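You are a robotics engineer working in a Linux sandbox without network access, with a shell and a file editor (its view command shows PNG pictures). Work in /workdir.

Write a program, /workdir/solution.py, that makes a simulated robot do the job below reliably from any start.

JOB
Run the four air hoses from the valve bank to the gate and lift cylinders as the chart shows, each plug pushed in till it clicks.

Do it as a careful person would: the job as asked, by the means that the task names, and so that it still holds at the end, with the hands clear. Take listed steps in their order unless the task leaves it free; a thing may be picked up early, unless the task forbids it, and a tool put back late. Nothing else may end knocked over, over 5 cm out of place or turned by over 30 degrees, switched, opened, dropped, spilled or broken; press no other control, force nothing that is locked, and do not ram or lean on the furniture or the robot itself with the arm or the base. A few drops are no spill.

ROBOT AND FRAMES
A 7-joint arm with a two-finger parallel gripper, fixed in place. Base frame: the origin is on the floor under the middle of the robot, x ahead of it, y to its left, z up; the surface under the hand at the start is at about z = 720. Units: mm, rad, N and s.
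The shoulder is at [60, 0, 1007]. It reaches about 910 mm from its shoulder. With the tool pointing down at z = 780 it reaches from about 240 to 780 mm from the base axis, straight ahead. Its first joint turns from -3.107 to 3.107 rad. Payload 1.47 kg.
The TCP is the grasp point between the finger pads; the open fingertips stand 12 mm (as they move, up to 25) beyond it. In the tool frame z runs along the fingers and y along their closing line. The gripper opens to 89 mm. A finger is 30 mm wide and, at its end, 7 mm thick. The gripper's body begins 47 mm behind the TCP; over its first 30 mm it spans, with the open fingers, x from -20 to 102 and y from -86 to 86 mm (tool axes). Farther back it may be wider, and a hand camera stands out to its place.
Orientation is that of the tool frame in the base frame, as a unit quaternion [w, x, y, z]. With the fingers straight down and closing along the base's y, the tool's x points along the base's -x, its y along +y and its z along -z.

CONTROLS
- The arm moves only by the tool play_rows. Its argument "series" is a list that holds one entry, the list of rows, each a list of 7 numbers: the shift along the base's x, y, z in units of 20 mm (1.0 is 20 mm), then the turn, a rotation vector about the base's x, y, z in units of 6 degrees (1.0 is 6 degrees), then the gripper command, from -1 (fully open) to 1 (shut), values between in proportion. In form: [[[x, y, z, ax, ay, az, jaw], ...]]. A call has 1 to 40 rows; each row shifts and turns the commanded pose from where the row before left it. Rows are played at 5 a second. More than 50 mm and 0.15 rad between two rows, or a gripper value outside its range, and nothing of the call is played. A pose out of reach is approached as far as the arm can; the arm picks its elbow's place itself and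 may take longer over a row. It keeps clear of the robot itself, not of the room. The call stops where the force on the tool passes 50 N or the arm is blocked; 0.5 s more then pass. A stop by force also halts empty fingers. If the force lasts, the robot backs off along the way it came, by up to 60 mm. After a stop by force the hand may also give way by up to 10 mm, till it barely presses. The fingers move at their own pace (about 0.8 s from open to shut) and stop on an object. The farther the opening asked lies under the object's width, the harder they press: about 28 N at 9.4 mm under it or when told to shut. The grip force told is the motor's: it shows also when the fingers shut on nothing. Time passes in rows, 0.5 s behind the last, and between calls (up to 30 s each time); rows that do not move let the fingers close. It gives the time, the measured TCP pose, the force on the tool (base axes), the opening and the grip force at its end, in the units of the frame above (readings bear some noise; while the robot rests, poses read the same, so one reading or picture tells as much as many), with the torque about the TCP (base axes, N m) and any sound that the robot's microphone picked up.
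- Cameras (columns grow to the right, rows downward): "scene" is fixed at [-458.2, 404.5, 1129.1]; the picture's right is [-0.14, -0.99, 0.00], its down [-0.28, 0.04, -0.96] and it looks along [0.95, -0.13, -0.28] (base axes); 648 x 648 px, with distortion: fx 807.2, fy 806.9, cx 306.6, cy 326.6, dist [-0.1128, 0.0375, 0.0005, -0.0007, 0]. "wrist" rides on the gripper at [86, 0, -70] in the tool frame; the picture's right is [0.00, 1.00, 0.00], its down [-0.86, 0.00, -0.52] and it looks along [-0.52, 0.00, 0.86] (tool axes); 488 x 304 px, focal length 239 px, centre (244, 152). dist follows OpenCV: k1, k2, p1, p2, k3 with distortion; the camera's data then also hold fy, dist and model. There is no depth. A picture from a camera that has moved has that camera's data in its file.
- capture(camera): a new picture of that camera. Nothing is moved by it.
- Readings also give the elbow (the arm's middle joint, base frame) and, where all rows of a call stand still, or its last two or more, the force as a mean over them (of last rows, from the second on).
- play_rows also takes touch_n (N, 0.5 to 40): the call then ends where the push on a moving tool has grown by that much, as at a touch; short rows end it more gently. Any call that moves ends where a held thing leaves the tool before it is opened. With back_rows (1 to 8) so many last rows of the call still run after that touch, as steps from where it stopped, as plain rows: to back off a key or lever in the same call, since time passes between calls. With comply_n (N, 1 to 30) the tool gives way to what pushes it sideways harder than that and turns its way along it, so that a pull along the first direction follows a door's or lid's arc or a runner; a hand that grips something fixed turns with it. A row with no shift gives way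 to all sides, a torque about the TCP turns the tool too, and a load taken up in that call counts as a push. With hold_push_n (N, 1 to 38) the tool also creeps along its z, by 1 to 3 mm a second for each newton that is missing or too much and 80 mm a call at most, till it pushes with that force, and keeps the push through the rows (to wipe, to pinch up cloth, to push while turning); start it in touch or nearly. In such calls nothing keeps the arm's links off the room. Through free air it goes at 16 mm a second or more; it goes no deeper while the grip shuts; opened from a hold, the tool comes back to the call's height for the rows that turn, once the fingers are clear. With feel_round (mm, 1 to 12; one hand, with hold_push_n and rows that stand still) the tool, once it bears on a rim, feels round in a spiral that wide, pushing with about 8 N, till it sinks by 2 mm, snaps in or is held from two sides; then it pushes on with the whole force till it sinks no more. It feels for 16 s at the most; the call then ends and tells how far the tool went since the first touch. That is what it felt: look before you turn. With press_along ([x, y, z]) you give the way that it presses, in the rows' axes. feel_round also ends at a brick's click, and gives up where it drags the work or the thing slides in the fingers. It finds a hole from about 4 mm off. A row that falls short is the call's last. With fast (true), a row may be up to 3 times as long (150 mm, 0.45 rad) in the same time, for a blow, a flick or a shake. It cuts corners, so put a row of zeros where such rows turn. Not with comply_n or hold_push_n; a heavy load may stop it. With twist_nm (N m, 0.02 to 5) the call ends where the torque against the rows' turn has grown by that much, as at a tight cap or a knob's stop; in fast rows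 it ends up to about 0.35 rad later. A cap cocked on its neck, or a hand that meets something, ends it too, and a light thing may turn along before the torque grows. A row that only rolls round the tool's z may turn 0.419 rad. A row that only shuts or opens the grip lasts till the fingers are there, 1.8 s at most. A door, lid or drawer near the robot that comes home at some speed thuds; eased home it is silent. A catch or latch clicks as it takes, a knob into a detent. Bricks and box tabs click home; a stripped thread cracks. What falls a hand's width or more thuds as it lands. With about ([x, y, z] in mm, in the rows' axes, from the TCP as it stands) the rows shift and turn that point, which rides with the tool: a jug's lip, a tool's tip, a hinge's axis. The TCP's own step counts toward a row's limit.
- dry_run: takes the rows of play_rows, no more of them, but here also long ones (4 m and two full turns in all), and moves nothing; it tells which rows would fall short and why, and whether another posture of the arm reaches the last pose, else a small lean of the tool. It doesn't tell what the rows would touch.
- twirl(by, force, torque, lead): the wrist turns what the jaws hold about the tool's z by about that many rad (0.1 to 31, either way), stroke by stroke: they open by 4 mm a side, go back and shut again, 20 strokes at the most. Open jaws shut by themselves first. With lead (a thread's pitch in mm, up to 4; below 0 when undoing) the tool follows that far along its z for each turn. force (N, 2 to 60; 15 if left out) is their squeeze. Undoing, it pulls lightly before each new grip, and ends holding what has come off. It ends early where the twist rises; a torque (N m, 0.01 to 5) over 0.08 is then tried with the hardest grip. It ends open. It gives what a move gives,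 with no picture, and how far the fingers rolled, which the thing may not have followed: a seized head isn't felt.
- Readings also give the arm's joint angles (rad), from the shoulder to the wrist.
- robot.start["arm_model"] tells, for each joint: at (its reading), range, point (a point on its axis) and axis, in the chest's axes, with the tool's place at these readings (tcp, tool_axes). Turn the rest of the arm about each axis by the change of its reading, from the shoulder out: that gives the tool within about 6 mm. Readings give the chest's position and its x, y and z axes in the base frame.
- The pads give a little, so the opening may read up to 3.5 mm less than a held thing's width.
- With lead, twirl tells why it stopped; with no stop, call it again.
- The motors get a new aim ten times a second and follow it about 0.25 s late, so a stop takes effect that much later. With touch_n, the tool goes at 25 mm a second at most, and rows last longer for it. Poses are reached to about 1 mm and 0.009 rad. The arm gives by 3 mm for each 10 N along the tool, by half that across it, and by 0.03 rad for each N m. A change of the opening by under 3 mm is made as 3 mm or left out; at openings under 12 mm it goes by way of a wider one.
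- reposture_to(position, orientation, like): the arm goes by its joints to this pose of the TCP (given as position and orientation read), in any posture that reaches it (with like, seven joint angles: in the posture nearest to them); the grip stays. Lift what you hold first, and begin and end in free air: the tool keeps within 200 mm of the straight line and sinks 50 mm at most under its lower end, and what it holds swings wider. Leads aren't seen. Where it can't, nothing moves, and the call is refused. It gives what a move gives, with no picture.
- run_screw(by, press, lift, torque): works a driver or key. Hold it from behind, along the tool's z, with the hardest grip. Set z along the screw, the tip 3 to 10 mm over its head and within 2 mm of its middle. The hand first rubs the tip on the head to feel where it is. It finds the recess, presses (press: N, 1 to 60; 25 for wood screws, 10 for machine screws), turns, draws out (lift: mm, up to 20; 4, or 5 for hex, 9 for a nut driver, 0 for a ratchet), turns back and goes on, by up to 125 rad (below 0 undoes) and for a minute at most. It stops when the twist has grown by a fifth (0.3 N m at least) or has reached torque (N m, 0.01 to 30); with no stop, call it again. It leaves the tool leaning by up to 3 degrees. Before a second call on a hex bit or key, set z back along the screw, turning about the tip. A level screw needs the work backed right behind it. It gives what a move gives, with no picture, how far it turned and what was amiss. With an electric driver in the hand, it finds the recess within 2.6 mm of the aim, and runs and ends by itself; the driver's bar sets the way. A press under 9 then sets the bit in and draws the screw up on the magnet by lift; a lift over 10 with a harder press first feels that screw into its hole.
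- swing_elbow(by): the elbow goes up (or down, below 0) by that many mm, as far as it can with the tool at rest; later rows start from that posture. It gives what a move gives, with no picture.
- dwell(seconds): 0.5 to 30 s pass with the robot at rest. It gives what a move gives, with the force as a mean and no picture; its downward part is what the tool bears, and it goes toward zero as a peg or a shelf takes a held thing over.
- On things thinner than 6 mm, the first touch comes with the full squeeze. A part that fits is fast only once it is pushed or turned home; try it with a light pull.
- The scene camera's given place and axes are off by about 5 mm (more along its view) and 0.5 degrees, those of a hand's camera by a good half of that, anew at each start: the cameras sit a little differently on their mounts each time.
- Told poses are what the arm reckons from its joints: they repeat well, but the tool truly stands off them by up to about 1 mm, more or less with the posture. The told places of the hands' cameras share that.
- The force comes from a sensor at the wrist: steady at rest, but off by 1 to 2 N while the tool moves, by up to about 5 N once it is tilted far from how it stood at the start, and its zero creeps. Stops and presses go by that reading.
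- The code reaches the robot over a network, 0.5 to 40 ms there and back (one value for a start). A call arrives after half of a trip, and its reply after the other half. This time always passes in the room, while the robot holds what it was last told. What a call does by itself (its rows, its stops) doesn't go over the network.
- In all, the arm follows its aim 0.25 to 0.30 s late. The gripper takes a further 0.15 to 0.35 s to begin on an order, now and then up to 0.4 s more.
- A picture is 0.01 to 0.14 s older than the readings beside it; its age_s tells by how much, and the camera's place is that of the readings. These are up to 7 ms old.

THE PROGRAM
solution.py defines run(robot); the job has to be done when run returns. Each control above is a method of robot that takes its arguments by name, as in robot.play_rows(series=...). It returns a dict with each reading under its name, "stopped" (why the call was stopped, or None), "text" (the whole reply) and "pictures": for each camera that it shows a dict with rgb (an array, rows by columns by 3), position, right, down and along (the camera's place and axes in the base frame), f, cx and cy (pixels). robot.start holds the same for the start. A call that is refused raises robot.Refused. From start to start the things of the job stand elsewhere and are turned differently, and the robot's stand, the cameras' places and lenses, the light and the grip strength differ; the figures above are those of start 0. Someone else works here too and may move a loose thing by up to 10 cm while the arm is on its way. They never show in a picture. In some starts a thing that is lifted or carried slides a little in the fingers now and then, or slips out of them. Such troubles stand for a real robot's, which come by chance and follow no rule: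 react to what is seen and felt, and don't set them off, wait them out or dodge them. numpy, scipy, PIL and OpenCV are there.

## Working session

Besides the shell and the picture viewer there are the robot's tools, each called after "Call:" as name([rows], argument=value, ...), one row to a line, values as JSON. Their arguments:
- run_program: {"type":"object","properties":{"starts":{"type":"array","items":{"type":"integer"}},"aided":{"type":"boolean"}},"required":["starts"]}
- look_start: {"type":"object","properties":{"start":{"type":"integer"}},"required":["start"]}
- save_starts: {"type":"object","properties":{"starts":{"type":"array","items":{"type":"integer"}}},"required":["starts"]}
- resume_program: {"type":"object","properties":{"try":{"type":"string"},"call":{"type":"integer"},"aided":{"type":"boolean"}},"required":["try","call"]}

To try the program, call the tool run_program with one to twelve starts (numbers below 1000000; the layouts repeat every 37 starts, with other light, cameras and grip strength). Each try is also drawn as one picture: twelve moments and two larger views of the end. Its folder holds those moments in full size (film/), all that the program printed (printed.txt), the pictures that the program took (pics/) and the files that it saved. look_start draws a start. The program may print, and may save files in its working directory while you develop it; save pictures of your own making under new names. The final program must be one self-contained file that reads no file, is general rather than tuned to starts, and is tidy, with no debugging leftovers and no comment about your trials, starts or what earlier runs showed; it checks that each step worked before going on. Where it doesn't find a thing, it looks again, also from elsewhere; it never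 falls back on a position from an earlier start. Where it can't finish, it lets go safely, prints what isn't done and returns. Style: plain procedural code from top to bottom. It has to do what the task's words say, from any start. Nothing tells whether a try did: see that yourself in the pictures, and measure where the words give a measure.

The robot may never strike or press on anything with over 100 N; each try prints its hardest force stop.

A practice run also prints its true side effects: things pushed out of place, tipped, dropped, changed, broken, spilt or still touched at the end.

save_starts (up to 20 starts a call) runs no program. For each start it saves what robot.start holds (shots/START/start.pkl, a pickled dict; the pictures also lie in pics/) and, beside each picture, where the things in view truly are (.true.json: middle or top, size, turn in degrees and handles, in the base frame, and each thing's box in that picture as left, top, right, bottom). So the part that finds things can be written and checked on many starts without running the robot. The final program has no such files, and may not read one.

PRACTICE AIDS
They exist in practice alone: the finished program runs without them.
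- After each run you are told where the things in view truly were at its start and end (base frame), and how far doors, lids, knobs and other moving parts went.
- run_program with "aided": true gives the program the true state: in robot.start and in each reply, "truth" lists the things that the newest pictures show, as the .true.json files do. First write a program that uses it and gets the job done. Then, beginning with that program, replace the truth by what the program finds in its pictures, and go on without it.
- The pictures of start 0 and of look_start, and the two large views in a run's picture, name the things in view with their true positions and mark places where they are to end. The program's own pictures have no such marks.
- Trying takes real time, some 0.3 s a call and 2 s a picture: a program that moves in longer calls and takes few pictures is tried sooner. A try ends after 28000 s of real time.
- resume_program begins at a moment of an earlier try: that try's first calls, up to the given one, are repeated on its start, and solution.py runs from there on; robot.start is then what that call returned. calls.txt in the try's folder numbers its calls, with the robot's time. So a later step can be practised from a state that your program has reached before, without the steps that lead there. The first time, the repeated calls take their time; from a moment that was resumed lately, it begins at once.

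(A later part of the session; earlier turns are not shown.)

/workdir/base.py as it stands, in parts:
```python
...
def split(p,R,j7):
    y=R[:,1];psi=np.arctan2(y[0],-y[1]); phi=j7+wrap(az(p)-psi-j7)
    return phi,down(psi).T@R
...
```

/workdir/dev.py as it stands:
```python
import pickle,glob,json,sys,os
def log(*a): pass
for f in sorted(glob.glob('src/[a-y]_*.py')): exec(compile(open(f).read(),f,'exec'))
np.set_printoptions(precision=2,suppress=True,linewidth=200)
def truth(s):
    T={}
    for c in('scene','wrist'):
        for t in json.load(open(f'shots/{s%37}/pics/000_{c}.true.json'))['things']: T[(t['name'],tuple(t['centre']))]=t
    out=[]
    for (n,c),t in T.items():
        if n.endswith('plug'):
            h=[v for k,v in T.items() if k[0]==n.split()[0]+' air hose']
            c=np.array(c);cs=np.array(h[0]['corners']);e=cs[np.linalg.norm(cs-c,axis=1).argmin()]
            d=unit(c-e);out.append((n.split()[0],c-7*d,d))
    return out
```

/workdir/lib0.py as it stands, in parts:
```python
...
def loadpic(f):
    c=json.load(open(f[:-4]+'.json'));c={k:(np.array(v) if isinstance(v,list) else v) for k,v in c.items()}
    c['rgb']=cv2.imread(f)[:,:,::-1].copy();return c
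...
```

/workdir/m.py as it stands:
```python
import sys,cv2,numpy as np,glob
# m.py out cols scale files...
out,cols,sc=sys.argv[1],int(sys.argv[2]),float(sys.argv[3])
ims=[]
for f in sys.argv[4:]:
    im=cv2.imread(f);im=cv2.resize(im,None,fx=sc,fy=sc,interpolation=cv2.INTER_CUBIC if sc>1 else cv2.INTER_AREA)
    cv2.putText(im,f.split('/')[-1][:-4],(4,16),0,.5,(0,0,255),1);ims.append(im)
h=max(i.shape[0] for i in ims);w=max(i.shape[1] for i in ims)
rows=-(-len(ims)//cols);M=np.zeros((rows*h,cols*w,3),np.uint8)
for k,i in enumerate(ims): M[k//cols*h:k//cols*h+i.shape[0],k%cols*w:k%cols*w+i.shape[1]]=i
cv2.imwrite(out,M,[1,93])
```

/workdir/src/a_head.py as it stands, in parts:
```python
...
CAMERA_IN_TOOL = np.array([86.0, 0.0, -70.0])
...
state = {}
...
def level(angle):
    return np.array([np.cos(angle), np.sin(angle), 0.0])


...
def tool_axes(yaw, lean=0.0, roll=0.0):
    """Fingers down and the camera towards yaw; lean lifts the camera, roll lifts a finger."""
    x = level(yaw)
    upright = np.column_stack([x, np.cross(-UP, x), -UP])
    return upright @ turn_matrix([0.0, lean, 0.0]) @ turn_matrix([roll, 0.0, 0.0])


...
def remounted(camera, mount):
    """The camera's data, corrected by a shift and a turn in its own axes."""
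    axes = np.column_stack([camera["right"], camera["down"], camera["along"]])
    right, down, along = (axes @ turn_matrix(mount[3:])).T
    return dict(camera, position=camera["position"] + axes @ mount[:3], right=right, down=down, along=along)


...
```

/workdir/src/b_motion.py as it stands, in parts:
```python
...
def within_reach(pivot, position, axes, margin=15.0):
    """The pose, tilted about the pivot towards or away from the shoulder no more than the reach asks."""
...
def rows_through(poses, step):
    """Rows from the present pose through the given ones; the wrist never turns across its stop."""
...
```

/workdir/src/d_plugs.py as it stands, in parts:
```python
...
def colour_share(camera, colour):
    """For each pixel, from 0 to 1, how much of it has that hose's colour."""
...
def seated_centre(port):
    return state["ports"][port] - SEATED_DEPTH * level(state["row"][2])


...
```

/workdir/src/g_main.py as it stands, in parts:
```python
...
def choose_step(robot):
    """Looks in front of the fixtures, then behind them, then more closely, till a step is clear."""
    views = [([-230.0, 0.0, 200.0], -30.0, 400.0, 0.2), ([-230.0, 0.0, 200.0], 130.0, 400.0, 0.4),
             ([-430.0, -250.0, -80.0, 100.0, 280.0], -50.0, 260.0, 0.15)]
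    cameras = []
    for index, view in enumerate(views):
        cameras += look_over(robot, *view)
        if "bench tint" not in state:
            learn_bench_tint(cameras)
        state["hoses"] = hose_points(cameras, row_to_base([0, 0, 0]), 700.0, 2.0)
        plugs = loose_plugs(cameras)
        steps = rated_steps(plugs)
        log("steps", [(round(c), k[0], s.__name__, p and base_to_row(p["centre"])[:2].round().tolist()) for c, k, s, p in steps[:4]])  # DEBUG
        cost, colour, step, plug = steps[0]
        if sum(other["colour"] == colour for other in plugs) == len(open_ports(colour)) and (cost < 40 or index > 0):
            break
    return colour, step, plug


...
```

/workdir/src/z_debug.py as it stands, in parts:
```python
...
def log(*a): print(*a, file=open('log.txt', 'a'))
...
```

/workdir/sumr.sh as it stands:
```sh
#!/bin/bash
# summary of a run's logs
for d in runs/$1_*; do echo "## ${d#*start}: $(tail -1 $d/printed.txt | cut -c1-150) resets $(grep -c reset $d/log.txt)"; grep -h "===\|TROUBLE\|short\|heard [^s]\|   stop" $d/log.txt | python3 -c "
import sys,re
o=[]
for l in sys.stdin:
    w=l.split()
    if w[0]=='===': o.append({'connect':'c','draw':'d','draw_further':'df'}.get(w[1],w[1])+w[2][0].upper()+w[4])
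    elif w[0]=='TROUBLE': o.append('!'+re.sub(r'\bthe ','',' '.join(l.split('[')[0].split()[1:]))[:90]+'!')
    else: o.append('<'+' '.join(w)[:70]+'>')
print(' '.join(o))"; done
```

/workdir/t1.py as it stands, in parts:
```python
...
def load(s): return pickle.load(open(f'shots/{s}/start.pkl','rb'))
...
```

Call:
run_program(starts=[201,203,204,206,207,250])

```text
start 201: the program ran to its end; ended at 2189 s after 1250 calls; force stops 0; side effects: none; picture: runs/045_start201/film.png
truly, at the start (base frame, mm): red air hose middle [620.0, 383.0, 724.0]; red hose plug middle [474.0, 596.0, 728.0], turned 178.0 degrees; red hose plug middle [765.0, 170.0, 728.0], turned -171.0 degrees; blue air hose middle [358.0, 221.0, 724.0]; blue hose plug middle [201.0, 426.0, 728.0], turned 66.0 degrees; blue hose plug middle [515.0, 17.0, 728.0], turned -153.0 degrees; yellow air hose middle [711.0, 317.0, 724.0]; yellow hose plug middle [547.0, 516.0, 728.0], turned -158.0 degrees; yellow hose plug middle [875.0, 118.0, 728.0], turned 147.0 degrees; green air hose middle [471.0, 201.0, 724.0]; green hose plug middle [272.0, 365.0, 728.0], turned 143.0 degrees; green hose plug middle [671.0, 37.0, 728.0], turned -149.0 degrees
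truly, at the end (base frame, mm): red air hose middle [335.0, 244.0, 748.0]; red hose plug middle [467.0, 295.0, 762.0], turned -45.0 degrees; red hose plug middle [374.0, 388.0, 762.0], turned -46.0 degrees; blue air hose middle [529.0, 76.0, 741.0]; blue hose plug middle [499.0, 263.0, 761.0], turned -26.0 degrees; blue hose plug middle [720.0, 42.0, 762.0], turned 140.0 degrees; yellow air hose middle [349.0, 260.0, 741.0]; yellow hose plug middle [311.0, 451.0, 762.0], turned -40.0 degrees; yellow hose plug middle [532.0, 230.0, 762.0], turned -44.0 degrees; green air hose middle [498.0, 104.0, 741.0]; green hose plug middle [564.0, 198.0, 762.0], turned -39.0 degrees; green hose plug middle [657.0, 105.0, 762.0], turned 138.0 degrees
Looking again: the blue plug slipped out at valve 2.
Looking again: the grip on the plug in valve 2 is not clean.
Looking again: the green plug slipped out at valve 4.
Looking again: the yellow plug slipped out at valve 3.
Looking again: the hand fell 25 mm short (stopped in row 32: the held thing left the tool; the commanded pose is now the measured one).
Looking again: the hand fell 16 mm short (stopped in row 34: the held thing left the tool; the commanded pose is now the measured one).
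Looking again: the red plug is not seen well.
Looking again: the red plug is not seen well.
Looking again: the grip on the red hose is not clean.
Looking again: the grip on the red hose is not clean.
Looking again: the red plug is not seen well.
Looking again: the grip on the red hose is not clean.
Looking again: the red plug sticks in valve 1.
Looking again: the red plug did not click into gate B.
Looking again: the red plug did not click into gate B.
Looking again: the red plug did not click into gate B.
Looking again: the red plug did not click into gate B.
Looking again: the red plug did not click into gate B.
Looking again: the red plug did not click into gate B.
Looking again: the red plug did not click into gate B.
Laying down: the hand fell 8 mm short (out of reach).
All eight plugs are home.

start 203: the program ran to its end; ended at 1209 s after 765 calls; force stops 0; side effects: none; picture: runs/045_start203/film.png
truly, at the start (base frame, mm): red air hose middle [495.0, -192.0, 724.0]; red hose plug middle [504.0, 66.0, 728.0], turned 141.0 degrees; red hose plug middle [485.0, -450.0, 728.0], turned 152.0 degrees; blue air hose middle [245.0, -56.0, 724.0]; blue hose plug middle [230.0, 202.0, 728.0], turned 31.0 degrees; blue hose plug middle [260.0, -313.0, 728.0], turned 173.0 degrees; yellow air hose middle [594.0, -219.0, 724.0]; yellow hose plug middle [560.0, 37.0, 728.0], turned 170.0 degrees; yellow hose plug middle [627.0, -475.0, 728.0], turned 115.0 degrees; green air hose middle [329.0, -192.0, 724.0]; green hose plug middle [340.0, 66.0, 728.0], turned 92.0 degrees; green hose plug middle [318.0, -450.0, 728.0], turned 158.0 degrees
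truly, at the end (base frame, mm): red air hose middle [257.0, 0.0, 738.0]; blue air hose middle [275.0, -272.0, 748.0]; blue hose plug middle [389.0, -430.0, 762.0], turned 89.0 degrees; blue hose plug middle [389.0, -117.0, 762.0], turned 90.0 degrees; yellow air hose middle [276.0, -5.0, 746.0]; yellow hose plug middle [389.0, 150.0, 762.0], turned -90.0 degrees; yellow hose plug middle [389.0, -163.0, 762.0], turned -95.0 degrees; green air hose middle [257.0, -269.0, 739.0]; green hose plug middle [389.0, -340.0, 762.0], turned 67.0 degrees; green hose plug middle [389.0, -209.0, 762.0], turned 87.0 degrees
Looking again: the blue plug slipped out at valve 2.
Looking again: the grip on the plug in valve 2 is not clean.
Looking again: the green plug slipped out at valve 4.
Looking again: row 7 steps farther than a row can; nothing moved.
Looking again: row 7 steps farther than a row can; nothing moved.
Looking again: the red plug slipped out at valve 1.
Looking again: the red plug sticks in gate B.
All eight plugs are home.

start 204: the program ran to its end; ended at 2392 s after 1583 calls; force stops 1, the hardest at 50 N; side effects: air red hose is still touched; picture: runs/045_start204/film.png
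truly, at the start (base frame, mm): red air hose middle [206.0, 590.0, 724.0]; red hose plug middle [-50.0, 562.0, 728.0], turned 151.0 degrees; red hose plug middle [463.0, 616.0, 728.0], turned -149.0 degrees; blue air hose middle [60.0, 372.0, 724.0]; blue hose plug middle [-197.0, 358.0, 728.0], turned 106.0 degrees; blue hose plug middle [318.0, 385.0, 728.0], turned -95.0 degrees; yellow air hose middle [257.0, 555.0, 725.0]; yellow hose plug middle [25.0, 655.0, 728.0], turned -120.0 degrees; yellow hose plug middle [508.0, 539.0, 728.0], turned 102.0 degrees; green air hose middle [216.0, 347.0, 725.0]; green hose plug middle [-40.0, 379.0, 729.0], turned 4.0 degrees; green hose plug middle [472.0, 318.0, 728.0], turned -101.0 degrees
truly, at the end (base frame, mm): red air hose middle [-12.0, 287.0, 728.0]; red hose plug middle [145.0, 340.0, 730.0], turned -108.0 degrees; red hose plug middle [-8.0, 439.0, 730.0], turned -59.0 degrees; blue air hose middle [278.0, 329.0, 738.0]; blue hose plug middle [117.0, 439.0, 761.0], turned 9.0 degrees; blue hose plug middle [430.0, 439.0, 762.0], turned -7.0 degrees; yellow air hose middle [15.0, 331.0, 739.0]; yellow hose plug middle [-150.0, 439.0, 762.0], turned 4.0 degrees; yellow hose plug middle [163.0, 439.0, 762.0], turned -165.0 degrees; green air hose middle [229.0, 323.0, 746.0]; green hose plug middle [208.0, 439.0, 761.0], turned 2.0 degrees; green hose plug middle [340.0, 439.0, 762.0], turned -2.0 degrees
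Looking again: something is in the way of the green plug.
Looking again: something is in the way of the blue plug.
Looking again: the green plug slipped out at lift A.
Looking again: the green plug slipped out at valve 4.
Looking again: something is in the way of the green plug.
Looking again: something is in the way of the green plug.
Looking again: the yellow plug slipped out at valve 3.
Looking again: the hand fell 24 mm short (stopped in row 32: the held thing left the tool; the commanded pose is now the measured one).
Looking again: something is in the way of the hand.
Looking again: something is in the way of the hand.
Looking again: something is in the way of the hand.
Looking again: the hand fell 25 mm short (stopped in row 33: the held thing left the tool; the commanded pose is now the measured one).
Looking again: something is in the way of the red plug.
Looking again: something is in the way of the red plug.
Looking again: something is in the way of the red plug.
Looking again: the hand fell 7 mm short (out of reach).
Laying down: the hand fell 8 mm short (out of reach).
Looking again: the red plug is not seen well.
Looking again: something is in the way of the red plug.
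Looking again: something is in the way of the red plug.
Looking again: the red plug is not seen well.
Looking again: there is no room for the fingers at the red plug.
Looking again: the red plug is not seen well.
Looking again: there is no room for the fingers at the red plug.
Looking again: there is no room for the fingers at the red plug.
Looking again: the red plug is not seen well.
Looking again: there is no room for the fingers at the red plug.
Looking again: the red plug is not seen well.
Not done: red hose into gate B, red hose into valve 1.

start 206: the program ran to its end; ended at 1221 s after 787 calls; force stops 0; side effects: none; picture: runs/045_start206/film.png
truly, at the start (base frame, mm): red air hose middle [512.0, 455.0, 724.0]; red hose plug middle [327.0, 635.0, 728.0], turned -171.0 degrees; red hose plug middle [696.0, 275.0, 728.0], turned -160.0 degrees; blue air hose middle [454.0, 121.0, 724.0]; blue hose plug middle [275.0, 306.0, 728.0], turned 72.0 degrees; blue hose plug middle [634.0, -65.0, 728.0], turned -147.0 degrees; yellow air hose middle [635.0, 408.0, 724.0]; yellow hose plug middle [478.0, 613.0, 728.0], turned -160.0 degrees; yellow hose plug middle [792.0, 203.0, 728.0], turned 145.0 degrees; green air hose middle [366.0, 262.0, 724.0]; green hose plug middle [170.0, 430.0, 728.0], turned 142.0 degrees; green hose plug middle [561.0, 93.0, 728.0], turned -150.0 degrees
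truly, at the end (base frame, mm): red air hose middle [296.0, 279.0, 743.0]; red hose plug middle [339.0, 423.0, 762.0], turned -46.0 degrees; red hose plug middle [431.0, 331.0, 762.0], turned -45.0 degrees; blue air hose middle [493.0, 110.0, 742.0]; blue hose plug middle [463.0, 298.0, 761.0], turned -31.0 degrees; blue hose plug middle [685.0, 77.0, 762.0], turned 139.0 degrees; yellow air hose middle [300.0, 304.0, 744.0]; yellow hose plug middle [275.0, 487.0, 762.0], turned -44.0 degrees; yellow hose plug middle [496.0, 266.0, 762.0], turned -46.0 degrees; green air hose middle [477.0, 99.0, 739.0]; green hose plug middle [529.0, 233.0, 762.0], turned -48.0 degrees; green hose plug middle [622.0, 141.0, 762.0], turned -63.0 degrees
Looking again: the blue plug slipped out at valve 2.
Looking again: the green plug slipped out at lift A.
Looking again: the red plug slipped out at valve 1.
Looking again: something is in the way of the red plug.
Looking again: the hand fell 6 mm short (out of reach).
Looking again: the hand fell 37 mm short (stopped in row 30: the held thing left the tool; the commanded pose is now the measured one).
Looking again: the hand fell 9 mm short (out of reach).
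Laying down: the hand fell 9 mm short (out of reach).
All eight plugs are home.

start 207: the program ran to its end; ended at 1342 s after 870 calls; force stops 0; side effects: none; picture: runs/045_start207/film.png
truly, at the start (base frame, mm): red air hose middle [677.0, 284.0, 724.0]; red hose plug middle [495.0, 462.0, 728.0], turned 75.0 degrees; blue air hose middle [588.0, 56.0, 724.0]; blue hose plug middle [422.0, 253.0, 728.0], turned 68.0 degrees; blue hose plug middle [755.0, -141.0, 728.0], turned -150.0 degrees; yellow air hose middle [751.0, 212.0, 726.0]; yellow hose plug middle [593.0, 417.0, 728.0], turned -139.0 degrees; yellow hose plug middle [904.0, 5.0, 728.0], turned 38.0 degrees; green air hose middle [531.0, 39.0, 724.0]; green hose plug middle [353.0, 226.0, 728.0], turned 138.0 degrees; green hose plug middle [709.0, -148.0, 728.0], turned -156.0 degrees
truly, at the end (base frame, mm): red air hose middle [395.0, 181.0, 742.0]; red hose plug middle [445.0, 317.0, 762.0], turned 136.0 degrees; red hose plug middle [537.0, 225.0, 762.0], turned 136.0 degrees; blue air hose middle [598.0, 7.0, 743.0]; blue hose plug middle [570.0, 192.0, 762.0], turned 127.0 degrees; blue hose plug middle [791.0, -29.0, 762.0], turned 138.0 degrees; yellow air hose middle [408.0, 194.0, 744.0]; yellow hose plug middle [600.0, 158.0, 761.0], turned -49.0 degrees; yellow hose plug middle [381.0, 381.0, 762.0], turned -46.0 degrees; green air hose middle [584.0, -8.0, 739.0]; green hose plug middle [635.0, 127.0, 762.0], turned -47.0 degrees; green hose plug middle [728.0, 35.0, 762.0], turned -47.0 degrees
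Looking again: the blue plug slipped out at valve 2.
Looking again: the green plug slipped out at lift A.
Looking again: something is in the way of the yellow plug.
Looking again: the yellow plug slipped out at valve 3.
Looking again: the hand fell 6 mm short (out of reach).
Looking again: the hand fell 43 mm short (stopped in row 30: the held thing left the tool; the commanded pose is now the measured one).
Looking again: the grip on the yellow hose is not clean.
Looking again: the hand fell 34 mm short (stopped in row 30: the held thing left the tool; the commanded pose is now the measured one).
Looking again: the grip on the yellow hose is not clean.
Looking again: the yellow plug sticks in valve 3.
All eight plugs are home.

start 250: the program ran to its end; ended at 1474 s after 952 calls; force stops 0; side effects: none; picture: runs/045_start250/film.png
truly, at the start (base frame, mm): red air hose middle [311.0, 541.0, 724.0]; red hose plug middle [53.0, 536.0, 728.0], turned -125.0 degrees; red hose plug middle [569.0, 545.0, 728.0], turned -114.0 degrees; blue air hose middle [276.0, 343.0, 725.0]; blue hose plug middle [25.0, 292.0, 728.0], turned 96.0 degrees; blue hose plug middle [526.0, 404.0, 728.0], turned -79.0 degrees; yellow air hose middle [216.0, 585.0, 724.0]; yellow hose plug middle [-40.0, 553.0, 728.0], turned -100.0 degrees; yellow hose plug middle [472.0, 616.0, 728.0], turned -155.0 degrees; green air hose middle [228.0, 368.0, 724.0]; green hose plug middle [-30.0, 372.0, 728.0], turned 142.0 degrees; green hose plug middle [485.0, 351.0, 728.0], turned -102.0 degrees
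truly, at the end (base frame, mm): red air hose middle [97.0, 307.0, 743.0]; red hose plug middle [40.0, 439.0, 762.0], turned -5.0 degrees; red hose plug middle [171.0, 439.0, 762.0], turned -180.0 degrees; blue air hose middle [364.0, 324.0, 751.0]; blue hose plug middle [217.0, 439.0, 762.0], turned 0.0 degrees; blue hose plug middle [530.0, 437.0, 762.0], turned 1.0 degrees; yellow air hose middle [104.0, 328.0, 746.0]; yellow hose plug middle [-50.0, 439.0, 762.0], turned 2.0 degrees; yellow hose plug middle [263.0, 439.0, 762.0], turned 0.0 degrees; green air hose middle [368.0, 308.0, 739.0]; green hose plug middle [309.0, 439.0, 762.0], turned 7.0 degrees; green hose plug middle [440.0, 439.0, 762.0], turned -16.0 degrees
Looking again: something is in the way of the blue plug.
Looking again: the green plug slipped out at lift A.
Looking again: the green plug slipped out at valve 4.
Looking again: something is in the way of the blue plug.
Looking again: something is in the way of the blue plug.
Looking again: the blue plug slipped out at valve 2.
Looking again: the hand fell 213 mm short (stopped in row 17: the held thing left the tool; the commanded pose is now the measured one).
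Looking again: the blue plug sticks in lift B.
All eight plugs are home.
```

```bash
cd /workdir && ./sumr.sh 045 | cut -c1-2600; echo; grep -n "gap valve 3\|BLIND\|heard\|===\|sticks" runs/045_start207/log.txt | tail -32 | cut -c1-150; echo;  grep -n "gap lift B\|BLIND\|heard\|===\|sticks" runs/045_start250/log.txt | tail -42 | head -30| cut -c1-150
```

```text
## 201: All eight plugs are home. resets 5
dG19 cB43 cB72 <heard DROPPED AT valve 2> !blue plug slipped out at valve 2 164.7 96 None! !grip on plug in valve 2 is not clean 183.0 108 None! cG118 cG150 cG177 <heard DROPPED AT valve 4> !green plug slipped out at valve 4 322.8 202 None! <heard BLIND ['valve 4']> cB214 cB238 cG270 dY307 cY341 <heard DROPPED AT valve 3> !yellow plug slipped out at valve 3 574.7 366 None! cY384 cY413 dR452 cR484 <heard BLIND ['valve 1']> lay_outR524 <stop stopped in row 32: the held thing left the tool; the commanded po> <heard thud 538> !hand fell 25 mm short (stopped in row 32: held thing left tool; commanded pose is now meas! dR552 lay_outR583 <stop stopped in row 34: the held thing left the tool; the commanded po> <heard thud 597> !hand fell 16 mm short (stopped in row 34: held thing left tool; commanded pose is now meas! cR611 !red plug is not seen well 958.7 615 None! cR628 !red plug is not seen well 977.6 632 None! pull_clearR645 !grip on red hose is not clean 1006.7 653 None! pull_clearR669 !grip on red hose is not clean 1041.1 677 None! cR693 !red plug is not seen well 1066.0 697 None! pull_clearR710 !grip on red hose is not clean 1096.0 718 None! dR734 !red plug sticks in valve 1 1119.2 738 None! start_overR753 <heard pop 762> cR784 cR816 !red plug did not click into gate B 1338.2 851 None! cR867 !red plug did not click into gate B 1455.5 901 None! cR917 !red plug did not click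 into gate B 1571.0 949 None! cR971 !red plug did not click into gate B 1696.2 1008 None! cR1030 !red plug did not click into gate B 1819.1 1064 None! cR1086 !red plug did not click into gate B 1942.3 1119 None! cR1141 !red plug did not click into gate B 2066.5 1175 None! cR1200
## 203: All eight plugs are home. resets 17
dB21 cB47 dG77 cB102 cB126 <heard DROPPED AT valve 2> !blue plug slipped out at valve 2 240.1 147 None! !grip on plug in valve 2 is not clean 256.9 160 None! cG170 cG201 <heard DROPPED AT valve 4> !green plug slipped out at valve 4 354.7 221 None! <heard BLIND ['valve 4']> start_overB249 !row 7 steps farther than a row can; nothing moved 387.4 249 None! start_overG280 <heard pop 289> cG308 cG338 start_overB384 !row 7 steps farther than a row can; nothing moved 601.4 384 None! dR401 cR432 <heard DROPPED AT valve 1> !red plug slipped out at valve 1 722.2 458 None! cR470 cR504 <heard BLIND ['gate B']> cR534 !red plug sticks in gate B 851.9 540 None! dY555 cY589 cY622 start_overB675 <heard pop 684> cB700 cB729
## 204: Not done: red hose into gate B, red hose into valve 1. resets 115
cB21 dG54 !something is in way of green plug 108.2 64 stopped in row 8: force on tool changed by as m! cB73 !something is in way of blue plug 138.2 85 stopped in row 8: force on tool changed by as mu! cG94 <heard DROPPED AT lift A> !green plug slipped out at lift A 196.5 120 None! dG132 cG161 cG197 <heard DROPPED AT valve 4> !green plug slipped out at valve 4 355.2 223 None! <heard BLIND ['valve 4']> cB235 cG266 !something is in way of green plug 431.3 278 stopped in row 9: force on tool changed by as ! cG295 cG322 !something is in way of green plug 509.6 334 stopped in row 9: force on tool changed by as ! cG353 <short [-230. 78. 302.] 153.0 [ 0.8 -0.7 0.9 2.3 0.5 1.2 -0.1] None>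 cG386 <short [-230. 78. 302.] 153.0 [ 0.8 -0.7 0.9 2.3 0.6 1.2 -0.1] None> dY423 cY461 <heard DROPPED AT valve 3> !yellow plug slipped out at valve 3 733.3 483 None! cY503 cY536 dR584 cR622 <heard BLIND ['valve 1']> lay_outR664 <stop stopped in row 32: the held thing left the tool; the commanded po> <heard thud 679> !hand fell 24 mm short (stopped in row 32: held thing left tool; commanded pose is now meas! <heard thud 680> dR699 <heard REPOSTURE> !something is in way of hand 1108.3 714 None! pull_clearR735 <short [-242.4 -197.7 145.3] 80.0 [ 2.8 -0.4 -0.7 2.6 -0.5 0.9 0.7] Non> dR773 <heard REPOSTURE> !something is in way of hand 1230.5 788 None! lay_outR808 <heard REPOSTURE> !something is in way of hand 1281.7 823 None! pull_clearR843 <short [-254.6 -202.2 142.6] 107.0 [ 2.7 -0.4 -0.6 2.6 -0.5 0.8 0.8] No> dR883 lay_outR919 <stop stopped in row 33: the held thing left the tool; the commanded po> <heard thud 932> !hand fell 25 mm short (stopped in row 33: held thing left tool; commanded pose is now meas! cR952 !something is in way of red plug 1507.8 962 stopped in row 9: force on tool changed by as m! cR981 !something is in way of red plug 1546.0 991 stopped in row 6: force on tool changed by as m! cR1010 cR1045 !something is in way of red plug 1631.1 1055 stopped in row 2: force on tool changed by as ! pull_clearR1072 !hand fell 7 mm short (out of reach) 1683.6 1085 None! <heard pop 1087> cR1111 !red plug is not seen well 1725.7 1115 None! cR1132 !something is in way of red plug 1761.2 1142 stopped in row 9: force on tool changed by as ! pull_clearR1161 pull_clearR1194 dR1227 <stop stopped in row 9: the force on the tool passed its limit at 50 N > !something is in way of red plug 1904.0 1238 stopped in row 9: force on tool passed its lim! cR1257 !red plug is not seen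 well 1934.2 1261 None! pull_clearR1278 lay_outR1314 !there is no room for fingers at red plug 2015.4 1318 None!
## 206: All eight plugs are home. resets 8
dB19 cB43 cB73 <heard DROPPED AT valve 2> !blue plug slipped out at valve 2 159.6 96 None! cB108 cB132 cG164 <heard DROPPED AT lift A> !green plug slipped out at lift A 292.5 185 None! <heard BLIND ['lift A']> dG197 cG224 cG255 dR294 cR326 <heard DROPPED AT valve 1> !red plug slipped out at valve 1 545.0 354 None! cR366 !something is in way of red plug 574.9 379 stopped in row 5: force on tool changed by as mu! lay_outR394 cR429 cR463 cR496 dY532 cY565 <heard BLIND ['valve 3']> dY605 !hand fell 6 mm short (out of reach) 955.8 620 None! lay_outY640 <stop stopped in row 30: the held thing left the tool; the commanded po> <heard thud 655> !hand fell 37 mm short (stopped in row 30: held thing left tool; commanded pose is now meas! cY669 cY699 !hand fell 9 mm short (out of reach) 1102.8 714 None! <heard pop 737> cY752
## 207: All eight plugs are home. resets 8
dG18 cB44 cB77 <heard DROPPED AT valve 2> !blue plug slipped out at valve 2 155.4 100 None! cB112 cG145 <heard DROPPED AT lift A> !green plug slipped out at lift A 262.4 168 None! <heard BLIND ['lift A']> dG180 cG206 cG236 dY278 cY312 !something is in way of yellow plug 487.9 322 None! lay_outY337 cY372 <heard DROPPED AT valve 3> !yellow plug slipped out at valve 3 616.5 396 None! dY414 cY444 start_overY496 <heard pop 505> cY529 <heard BLIND ['valve 3']> dY567 !hand fell 6 mm short (out of reach) 905.2 581 None! lay_outY601 <stop stopped in row 30: the held thing left the tool; the commanded po> <heard thud 619> !hand fell 43 mm short (stopped in row 30: held thing left tool; commanded pose is now meas! pull_clearY633 !grip on yellow hose is not clean 995.2 642 None!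 lay_outY658 <stop stopped in row 30: the held thing left the tool; the commanded po> <heard thud 673> !hand fell 34 mm short (stopped in row 30: held thing left tool; commanded pose is now meas! <heard thud 674> dR687 cR718 cR758 pull_clearY797 !grip on yellow hose is not clean 1258.0 805 None! cY821 !yellow plug sticks in valve 3 1284.1 825 None! cY834
## 250: All eight plugs are home. resets 34
dB21 dG49 cB75 cB110 <heard REPOSTURE> !something is in way of blue plug 194.9 129 None! cG140 <heard DROPPED AT lift A> !green plug slipped out at lift A 249.0 164 None! dG178 cG204 cG238 <heard DROPPED AT valve 4> !green plug slipped out at valve 4 399.6 261 None! <heard BLIND ['valve 4']> cG273 cB304 <heard REPOSTURE> !something is in way of blue plug 482.8 320 None! cB339 <heard REPOSTURE> !something is in way of blue plug 533.4 356 None! start_overB375 <heard pop 385> dfB401 cB430 cB461 <heard DROPPED AT valve 2> <heard thud 480> !blue plug slipped out at valve 2 741.2 483 None! start_overB519 <heard pop 528> cB544 <heard BLIND ['lift B']> dB573 dfB597 lay_outB630 <stop stopped in row 17: the held thing left the tool; the commanded po> <heard thud 646> !hand fell 213 mm short (stopped in row 17: held thing left tool; commanded pose is now mea! cB660 !blue plug sticks in lift B 1024.3 664 None! cB681 dY722 cY757 cY799 <heard REPOSTURE> dR841 cR879 cR912

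100:   heard DROPPED AT valve 3
103:   gap valve 3 [ 0.1 -3.3 -0. ] 0.0
106:=== draw yellow 636.6 414
113:=== connect yellow 681.7 444
118:   heard snap 466
120:   gap valve 3 [-0.  0. -0.] 0.91
125:=== start_over yellow 756.0 496
126:   gap valve 3 [ 0.5  0.4 -0. ] 0.92
127:   heard pop 505
132:=== connect yellow 820.9 529
137:   heard snap 549
139:   gap valve 3 [-0.1  0.1 -0. ] 0.92
140:   heard BLIND ['valve 3']
143:=== draw yellow 880.9 567
152:=== lay_out yellow 931.1 601
158:   heard thud 619
162:=== pull_clear yellow 979.4 633
166:=== lay_out yellow 1015.4 658
171:   heard thud 673
173:   heard thud 674
176:=== draw red 1061.0 687
183:=== connect red 1108.2 718
191:   heard snap 746
195:=== connect red 1184.7 758
200:   heard snap 777
206:=== pull_clear yellow 1242.8 797
210:=== connect yellow 1278.5 821
212:TROUBLE the yellow plug sticks in valve 3 1284.1 825 None [ 24.7 -74.4 134.1] [ 0.   0.2  0.1  2.2  0.2  0.5 -0.8]
213:   gap valve 3 [-0.2 -2.8 -0. ] 0.91
215:=== connect yellow 1292.7 834
220:   heard snap 855
227:   gap valve 3 [ 0.2 -2.9 -0. ] 0.9

82:=== connect blue 459.8 304
84:   heard REPOSTURE
92:=== connect blue 506.8 339
94:   heard REPOSTURE
102:=== start_over blue 557.1 375
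103:   gap lift B [-0.5  0.5 -0. ] 0.98
104:   heard pop 385
107:=== draw_further blue 611.7 401
114:=== connect blue 652.8 430
119:   heard snap 449
121:   gap lift B [-0.2  0.8  0. ] 0.99
123:=== connect blue 703.7 461
127:   heard DROPPED AT valve 2
128:   heard thud 480
139:=== start_over blue 788.3 519
140:   gap lift B [-0.7  0.9 -0. ] 0.98
141:   heard pop 528
144:=== connect blue 840.3 544
150:   heard snap 561
152:   gap lift B [-0.8  1.   0. ] 0.98
153:   heard BLIND ['lift B']
155:=== draw blue 890.2 573
161:=== draw_further blue 928.4 597
169:=== lay_out blue 975.9 630
174:   heard thud 646
178:=== connect blue 1017.9 660
180:TROUBLE the blue plug sticks in lift B 1024.3 664 None [298.4 -74.  133.2] [ 0.5  0.5  0.1  1.8  0.2  0.8 -1.1]
181:   gap lift B [ 0.2 -1.4 -0. ] 0.98
185:=== connect blue 1041.9 681
191:   heard snap 704
```

```bash
cd /workdir && python3 - <<'E'
import glob,re,numpy as np
D=[]
for f in sorted(glob.glob('runs/0[234]*/log.txt')):
    if int(f[5:8])<28 or int(f[5:8]) in (43,): continue
    ref={};fresh=set()
    for l in open(f):
        m=re.match(r'\s+push (\w+ \w) .*snap',l)
        if m: fresh.add(m[1])
        m=re.match(r'\s+gap (\w+ \w) \[(.*)\] ([\d.]+)',l)
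        if m and float(m[3])>.35:
            g=-float(m[2].split()[1])
            if m[1] in fresh: ref[m[1]]=g;fresh.discard(m[1]);D.append(('abs',g,f,m[1]))
            elif m[1] in ref: D.append(('rel',g-ref[m[1]],f,m[1]))
for k in('abs','rel'):
    v=np.array([d[1] for d in D if d[0]==k]);print(k,len(v),np.percentile(v,[0,1,10,50,90,97,99,100]).round(1))
    print([(round(d[1],1),d[2][5:17],d[3]) for d in D if d[0]==k and d[1]>(1.6 if k=='abs' else .8)])
E
sed -n '/=== connect red.* 816/,/=== connect red.* 917/p' runs/045_start201/log.txt | cut -c1-150; grep -n -B8 "row 7 steps" runs/045_start203/log.txt | cut -c1-220 | head -12
```

```text
abs 256 [-1.7 -1.2 -0.8 -0.3  0.4  0.9  1.3  1.8]
[(1.8, '034_start119', 'lift A')]
rel 253 [-2.4 -1.8 -0.6 -0.1  0.4  1.   2.9  3.3]
[(0.9, '028_start98/', 'gate B'), (1.1, '028_start98/', 'lift A'), (0.9, '034_start130', 'valve 4'), (3.0, '045_start201', 'valve 1'), (3.3, '045_start201', 'valve 1'), (1.3, '045_start206', 'valve 3'), (0.9, '045_start206', 'valve 2'), (2.9, '045_start207', 'valve 3'), (3.0, '045_start207', 'valve 3'), (2.4, '045_start250', 'lift B'), (2.3, '045_start250', 'lift B')]
=== connect red 1251.3 816
close red [-431.3  -89.7    8.7] [158.2  10.4] 0.75
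   reset [ 0.9  0.3  0.7  1.6 -0.1  1.3 -0.6] [ 0.8  0.2  0.6  1.8 -0.1  1.2 -0.5]
hover [-3.6 -0.9  0. ] -1.2 0.59
grip [ 2.  -0.3 18.4] 15.6 [0.2, -0.2, 0.5]
   push gate B 18.0 [-0.   0.   0.1] [-1.4  0.  -0.2] None 15.6
   push gate B 14.1 [5.4 0.2 9.2] [-4.4 -1.5  7.6] None 15.6
   push gate B 17.6 [-0.3 -0.1  0.8] [-1.1  0.1 -0.8] None 15.6
   push gate B 13.4 [5.1 1.  8.2] [-9.2 -0.   2.7] None 15.6
   push gate B 17.4 [0. 0. 0.] [-1.   0.4 -0.2] None 15.6
   push gate B 10.4 [9.6 1.2 2.5] [-0.1 -0.2  0.5] None 15.6
TROUBLE the red plug did not click into gate B 1338.2 851 None [-201.2  -37.3   60.6] [ 0.6  0.4  0.3  2.1 -0.2  0.8  0.2]
   put down -425.0 -80.0
   gap gate B [-0.1 -3.4 -0. ] 0.0
steps [(30, 'r', 'connect', [-430.0, -78.0]), (90, 'r', 'start_over', None)]
=== connect red 1363.3 867
close red [-427.4  -79.2    9.5] [155.5  12.8] 0.74
hover [-4.1 -0.5  0. ] -0.6 0.6
grip [ 3.   0.5 18. ] 15.6 [0.4, -0.2, 0.9]
   push gate B 18.4 [-0.1 -0.1  0. ] [-1.6  0.3 -0.3] None 15.6
   push gate B 17.8 [ 0.6  2.7 -5.9] [-9.1 -2.8 -0.3] None 15.6
   push gate B 17.8 [-0.1 -0.   0. ] [-1.6  0.2 -0.1] None 15.6
   push gate B 17.8 [-0.   0.9 -5.7] [-8.4 -3.2  0.7] None 15.6
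   push gate B 17.9 [-0.1  0.  -0.1] [-1.6  0.2 -0.4] None 15.6
   push gate B 17.5 [ 0.4  0.3 -6.1] [-9.4 -3.1 -0.7] None 15.6
TROUBLE the red plug did not click into gate B 1455.5 901 None [-198.3  -38.8   60.9] [ 0.7  0.3  0.2  2.2 -0.1  0.6  0.2]
   put down -425.0 -80.0
   gap gate B [-0.2 -3.4 -0. ] 0.0
steps [(35, 'r', 'connect', [-432.0, -78.0]), (90, 'r', 'start_over', None)]
=== connect red 1480.5 917
56-   push valve 4 -5.2 [22.6  0.2 -0.2] [-0.7 -0.  -0. ] None 0.0
57-TROUBLE the green plug slipped out at valve 4 354.7 221 None [ 69.3 -15.3  60.2] [-1.1  0.1  0.5  2.6 -0.1  0.5 -0.5]
58-   gap valve 4 [ 0.  -3.3 -0. ] 0.0
59-   heard BLIND ['valve 4']
60-steps [(70, 'b', 'start_over', None), (70, 'g', 'start_over', None), (160, 'r', 'pull_clear', None), (160, 'y', 'pull_clear', None)]
61-steps [(70, 'b', 'start_over', None), (70, 'g', 'start_over', None), (107, 'r', 'draw', [-200.0, 104.0]), (108, 'y', 'draw', [-170.0, 162.0])]
62-steps [(70, 'b', 'start_over', None), (70, 'g', 'start_over', None), (107, 'r', 'draw', [-200.0, 104.0]), (108, 'y', 'draw', [-170.0, 162.0])]
63-=== start_over blue 387.4 249
64:TROUBLE row 7 steps farther than a row can; nothing moved 387.4 249 None [-430.  -125.8  178.1] [-0.1 -0.6  1.   2.6  0.6  0.9  0.5]
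--
92-   push valve 4 10.5 [ 7.3  0.1 -0. ] [-0.8  0.5 -0.1] None 15.5
93-   heard snap 356
```

```bash
cd /workdir && cat pick.py | head -20; ls runs/045_start201/pics | wc -l; ls runs/045_start201/pics | sed -n '1,6p'; awk '$1>=812 && $1<=880 && $4=="capture"' runs/045_start201/calls.txt | tr '\n' ';'; python3 - <<'E'
exec(open('dev.py').read())
import pickle
st=pickle.load(open('runs/045_start203/state249.pkl','rb'));state.update(st)
state['reading']={'joint angles':[-0.1,-0.6,1.,2.6,0.6,0.9,0.5]}
inward=state['row'][2];target=seated_centre('lift B')-8*level(inward);axes=tool_axes(inward,.25)
sight = np.array([-np.sin(.25), 0.0, np.cos(.25)])
p,a=within_reach(target, target - axes @ (CAMERA_IN_TOOL + 190 * sight), axes)
print(state['position'],p)
R=np.array(rows_through([(np.array([*p[:2],860]),a),(p,a)],36.))
print((np.linalg.norm(R[:,:3],axis=1)*20).round(),(np.radians(np.linalg.norm(R[:,3:6],axis=1)*6)).round(2))
E
```

```text
# pick.py out cols scale run:call ... : wrist pictures taken at (or just before) these calls
import sys,glob,os,subprocess
fs=[]
for a in sys.argv[4:]:
    run,call=a.split(':');run='runs/'+run
    pics=sorted(glob.glob(f'{run}/pics/*_wrist.png'),key=lambda f:int(os.path.basename(f).split('_')[0]))[1:]
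    sts=sorted(int(os.path.basename(f)[5:-4]) for f in glob.glob(f'{run}/state*.pkl'))
    fs.append([p for p,s in zip(pics,sts) if s<=int(call)][-1])
subprocess.run(['python3','m.py']+sys.argv[1:4]+fs)
592
000_scene.json
000_scene.png
000_wrist.json
000_wrist.png
003_wrist.json
003_wrist.png
812 1247.5 s capture;814 1249.5 s capture;816 1251.3 s capture;818 1256.3 s capture;820 1257.9 s capture;827 1267.2 s capture;861 1357.5 s capture;863 1359.5 s capture;865 1361.5 s capture;867 1363.3 s capture;869 1368.1 s capture;871 1369.8 s capture;876 1376.7 s capture;[274.4 289.9 898.1] [ 305.54 -429.99  862.9 ]
[23. 27. 31. 36. 42. 47. 51. 54. 54. 52. 48. 44. 38. 33. 29. 25. 28. 34. 34. 34. 34.  3.] [0. 0. 0. 0. 0. 0. 0. 0. 0. 0. 0. 0. 0. 0. 0. 0. 0. 0. 0. 0. 0. 0.]
```

```bash
cd /workdir && python3 pick.py v/a.png 2 1.6 045_start201:818 045_start201:820 045_start201:827 045_start201:871; ls v | tail -3
```

```text
sv8.png
wrist0.jpg
wrist20.jpg
```

View /workdir/v/a.png

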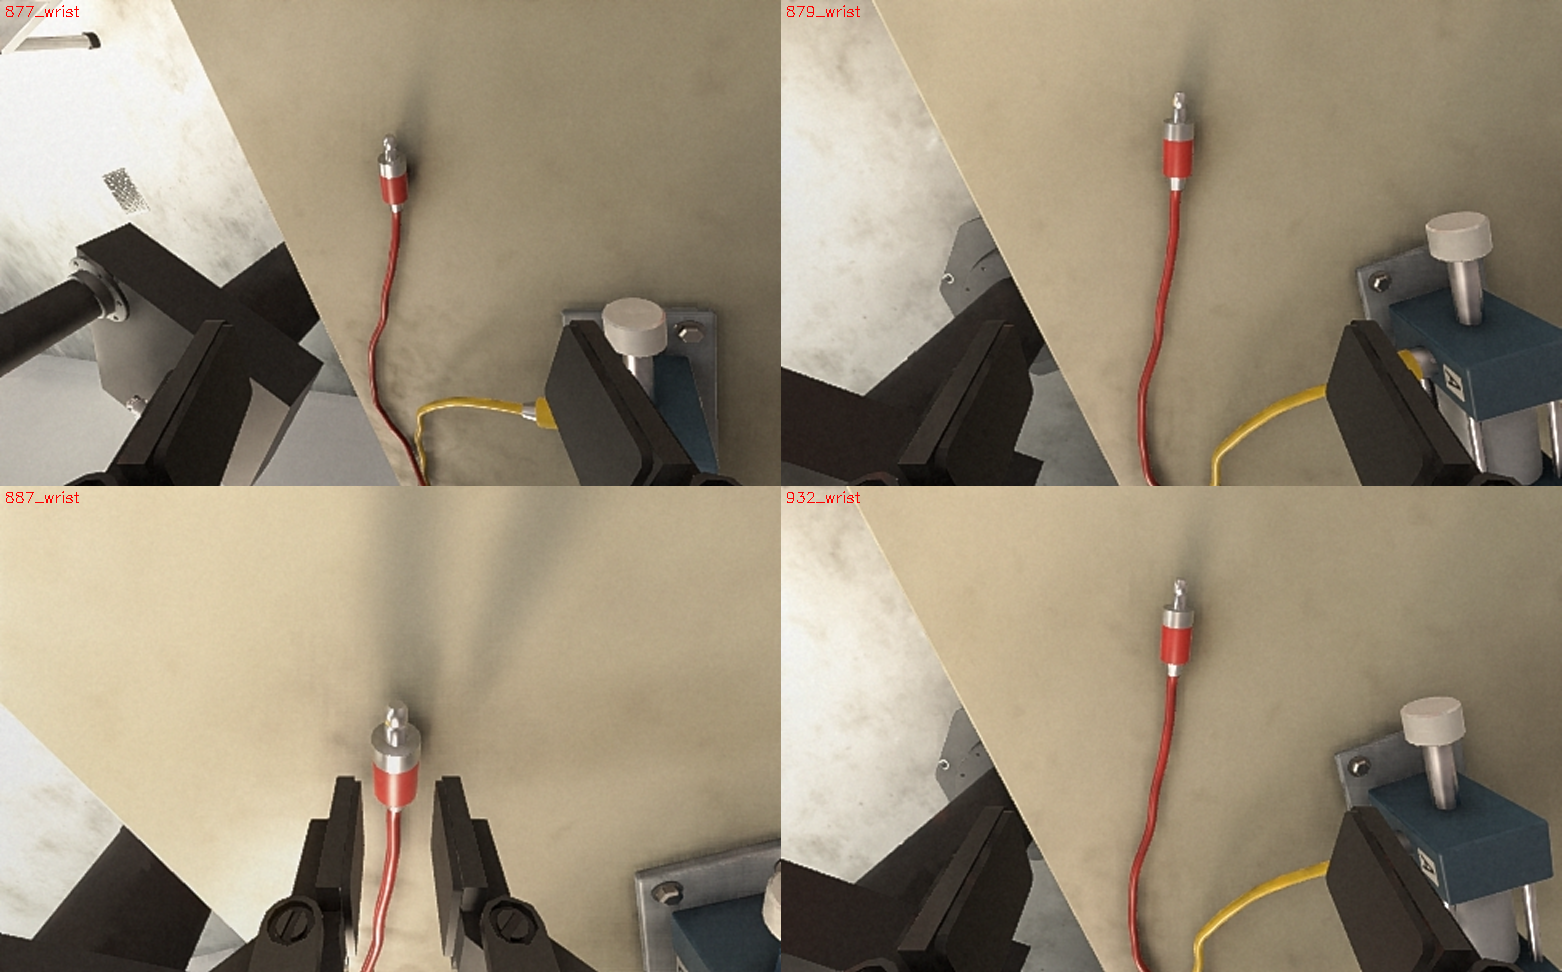

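```bash
cd /workdir && cat dev.py | head -20; cat > t23.py <<'E'
exec(open('dev.py').read())
from lib0 import loadpic
import pickle
st=pickle.load(open('runs/045_start201/state827.pkl','rb'));state.update(st)
print(state['bench tint'])
out=[]
for n,(cx,cy) in (('877',(246,115)),('879',(248,95)),('887',(247,180))):
    c=remounted(loadpic(f'runs/045_start201/pics/{n}_wrist.png'),state['mount'])
    s=colour_share(c,'red')
    a=c['rgb'][cy-35:cy+35,cx-35:cx+35];b=np.repeat((s[cy-35:cy+35,cx-35:cx+35]*255).astype('u1')[...,None],3,2)
    out.append(np.vstack([a,b]))
    print(n,c['rgb'][cy+4,cx-14:cx+15:2].tolist())
cv2.imwrite('v/a.png',cv2.resize(np.hstack(out),None,fx=5,fy=5,interpolation=cv2.INTER_NEAREST)[...,::-1])
E
python3 t23.py
```

```text
import pickle,glob,json,sys,os
def log(*a): pass
for f in sorted(glob.glob('src/[a-y]_*.py')): exec(compile(open(f).read(),f,'exec'))
np.set_printoptions(precision=2,suppress=True,linewidth=200)
def truth(s):
    T={}
    for c in('scene','wrist'):
        for t in json.load(open(f'shots/{s%37}/pics/000_{c}.true.json'))['things']: T[(t['name'],tuple(t['centre']))]=t
    out=[]
    for (n,c),t in T.items():
        if n.endswith('plug'):
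            h=[v for k,v in T.items() if k[0]==n.split()[0]+' air hose']
            c=np.array(c);cs=np.array(h[0]['corners']);e=cs[np.linalg.norm(cs-c,axis=1).argmin()]
            d=unit(c-e);out.append((n.split()[0],c-7*d,d))
    return out
[ 0.07 -0.19]
877 [[152, 138, 110], [150, 136, 110], [151, 134, 109], [171, 113, 95], [188, 86, 74], [185, 94, 79], [216, 140, 124], [155, 67, 55], [137, 45, 36], [121, 38, 28], [97, 30, 23], [99, 59, 49], [85, 70, 55], [95, 84, 65], [103, 89, 69]]
879 [[139, 124, 99], [134, 117, 93], [160, 104, 86], [178, 56, 46], [199, 74, 63], [196, 73, 62], [204, 89, 76], [191, 77, 66], [171, 54, 45], [157, 46, 37], [138, 36, 29], [115, 52, 38], [103, 83, 63], [103, 89, 67], [112, 95, 72]]
887 [[188, 129, 107], [194, 83, 65], [205, 84, 69], [200, 83, 70], [205, 105, 90], [233, 172, 154], [248, 219, 200], [236, 186, 166], [204, 116, 101], [188, 81, 70], [179, 68, 58], [170, 65, 52], [159, 63, 52], [146, 72, 58], [161, 126, 105]]
```

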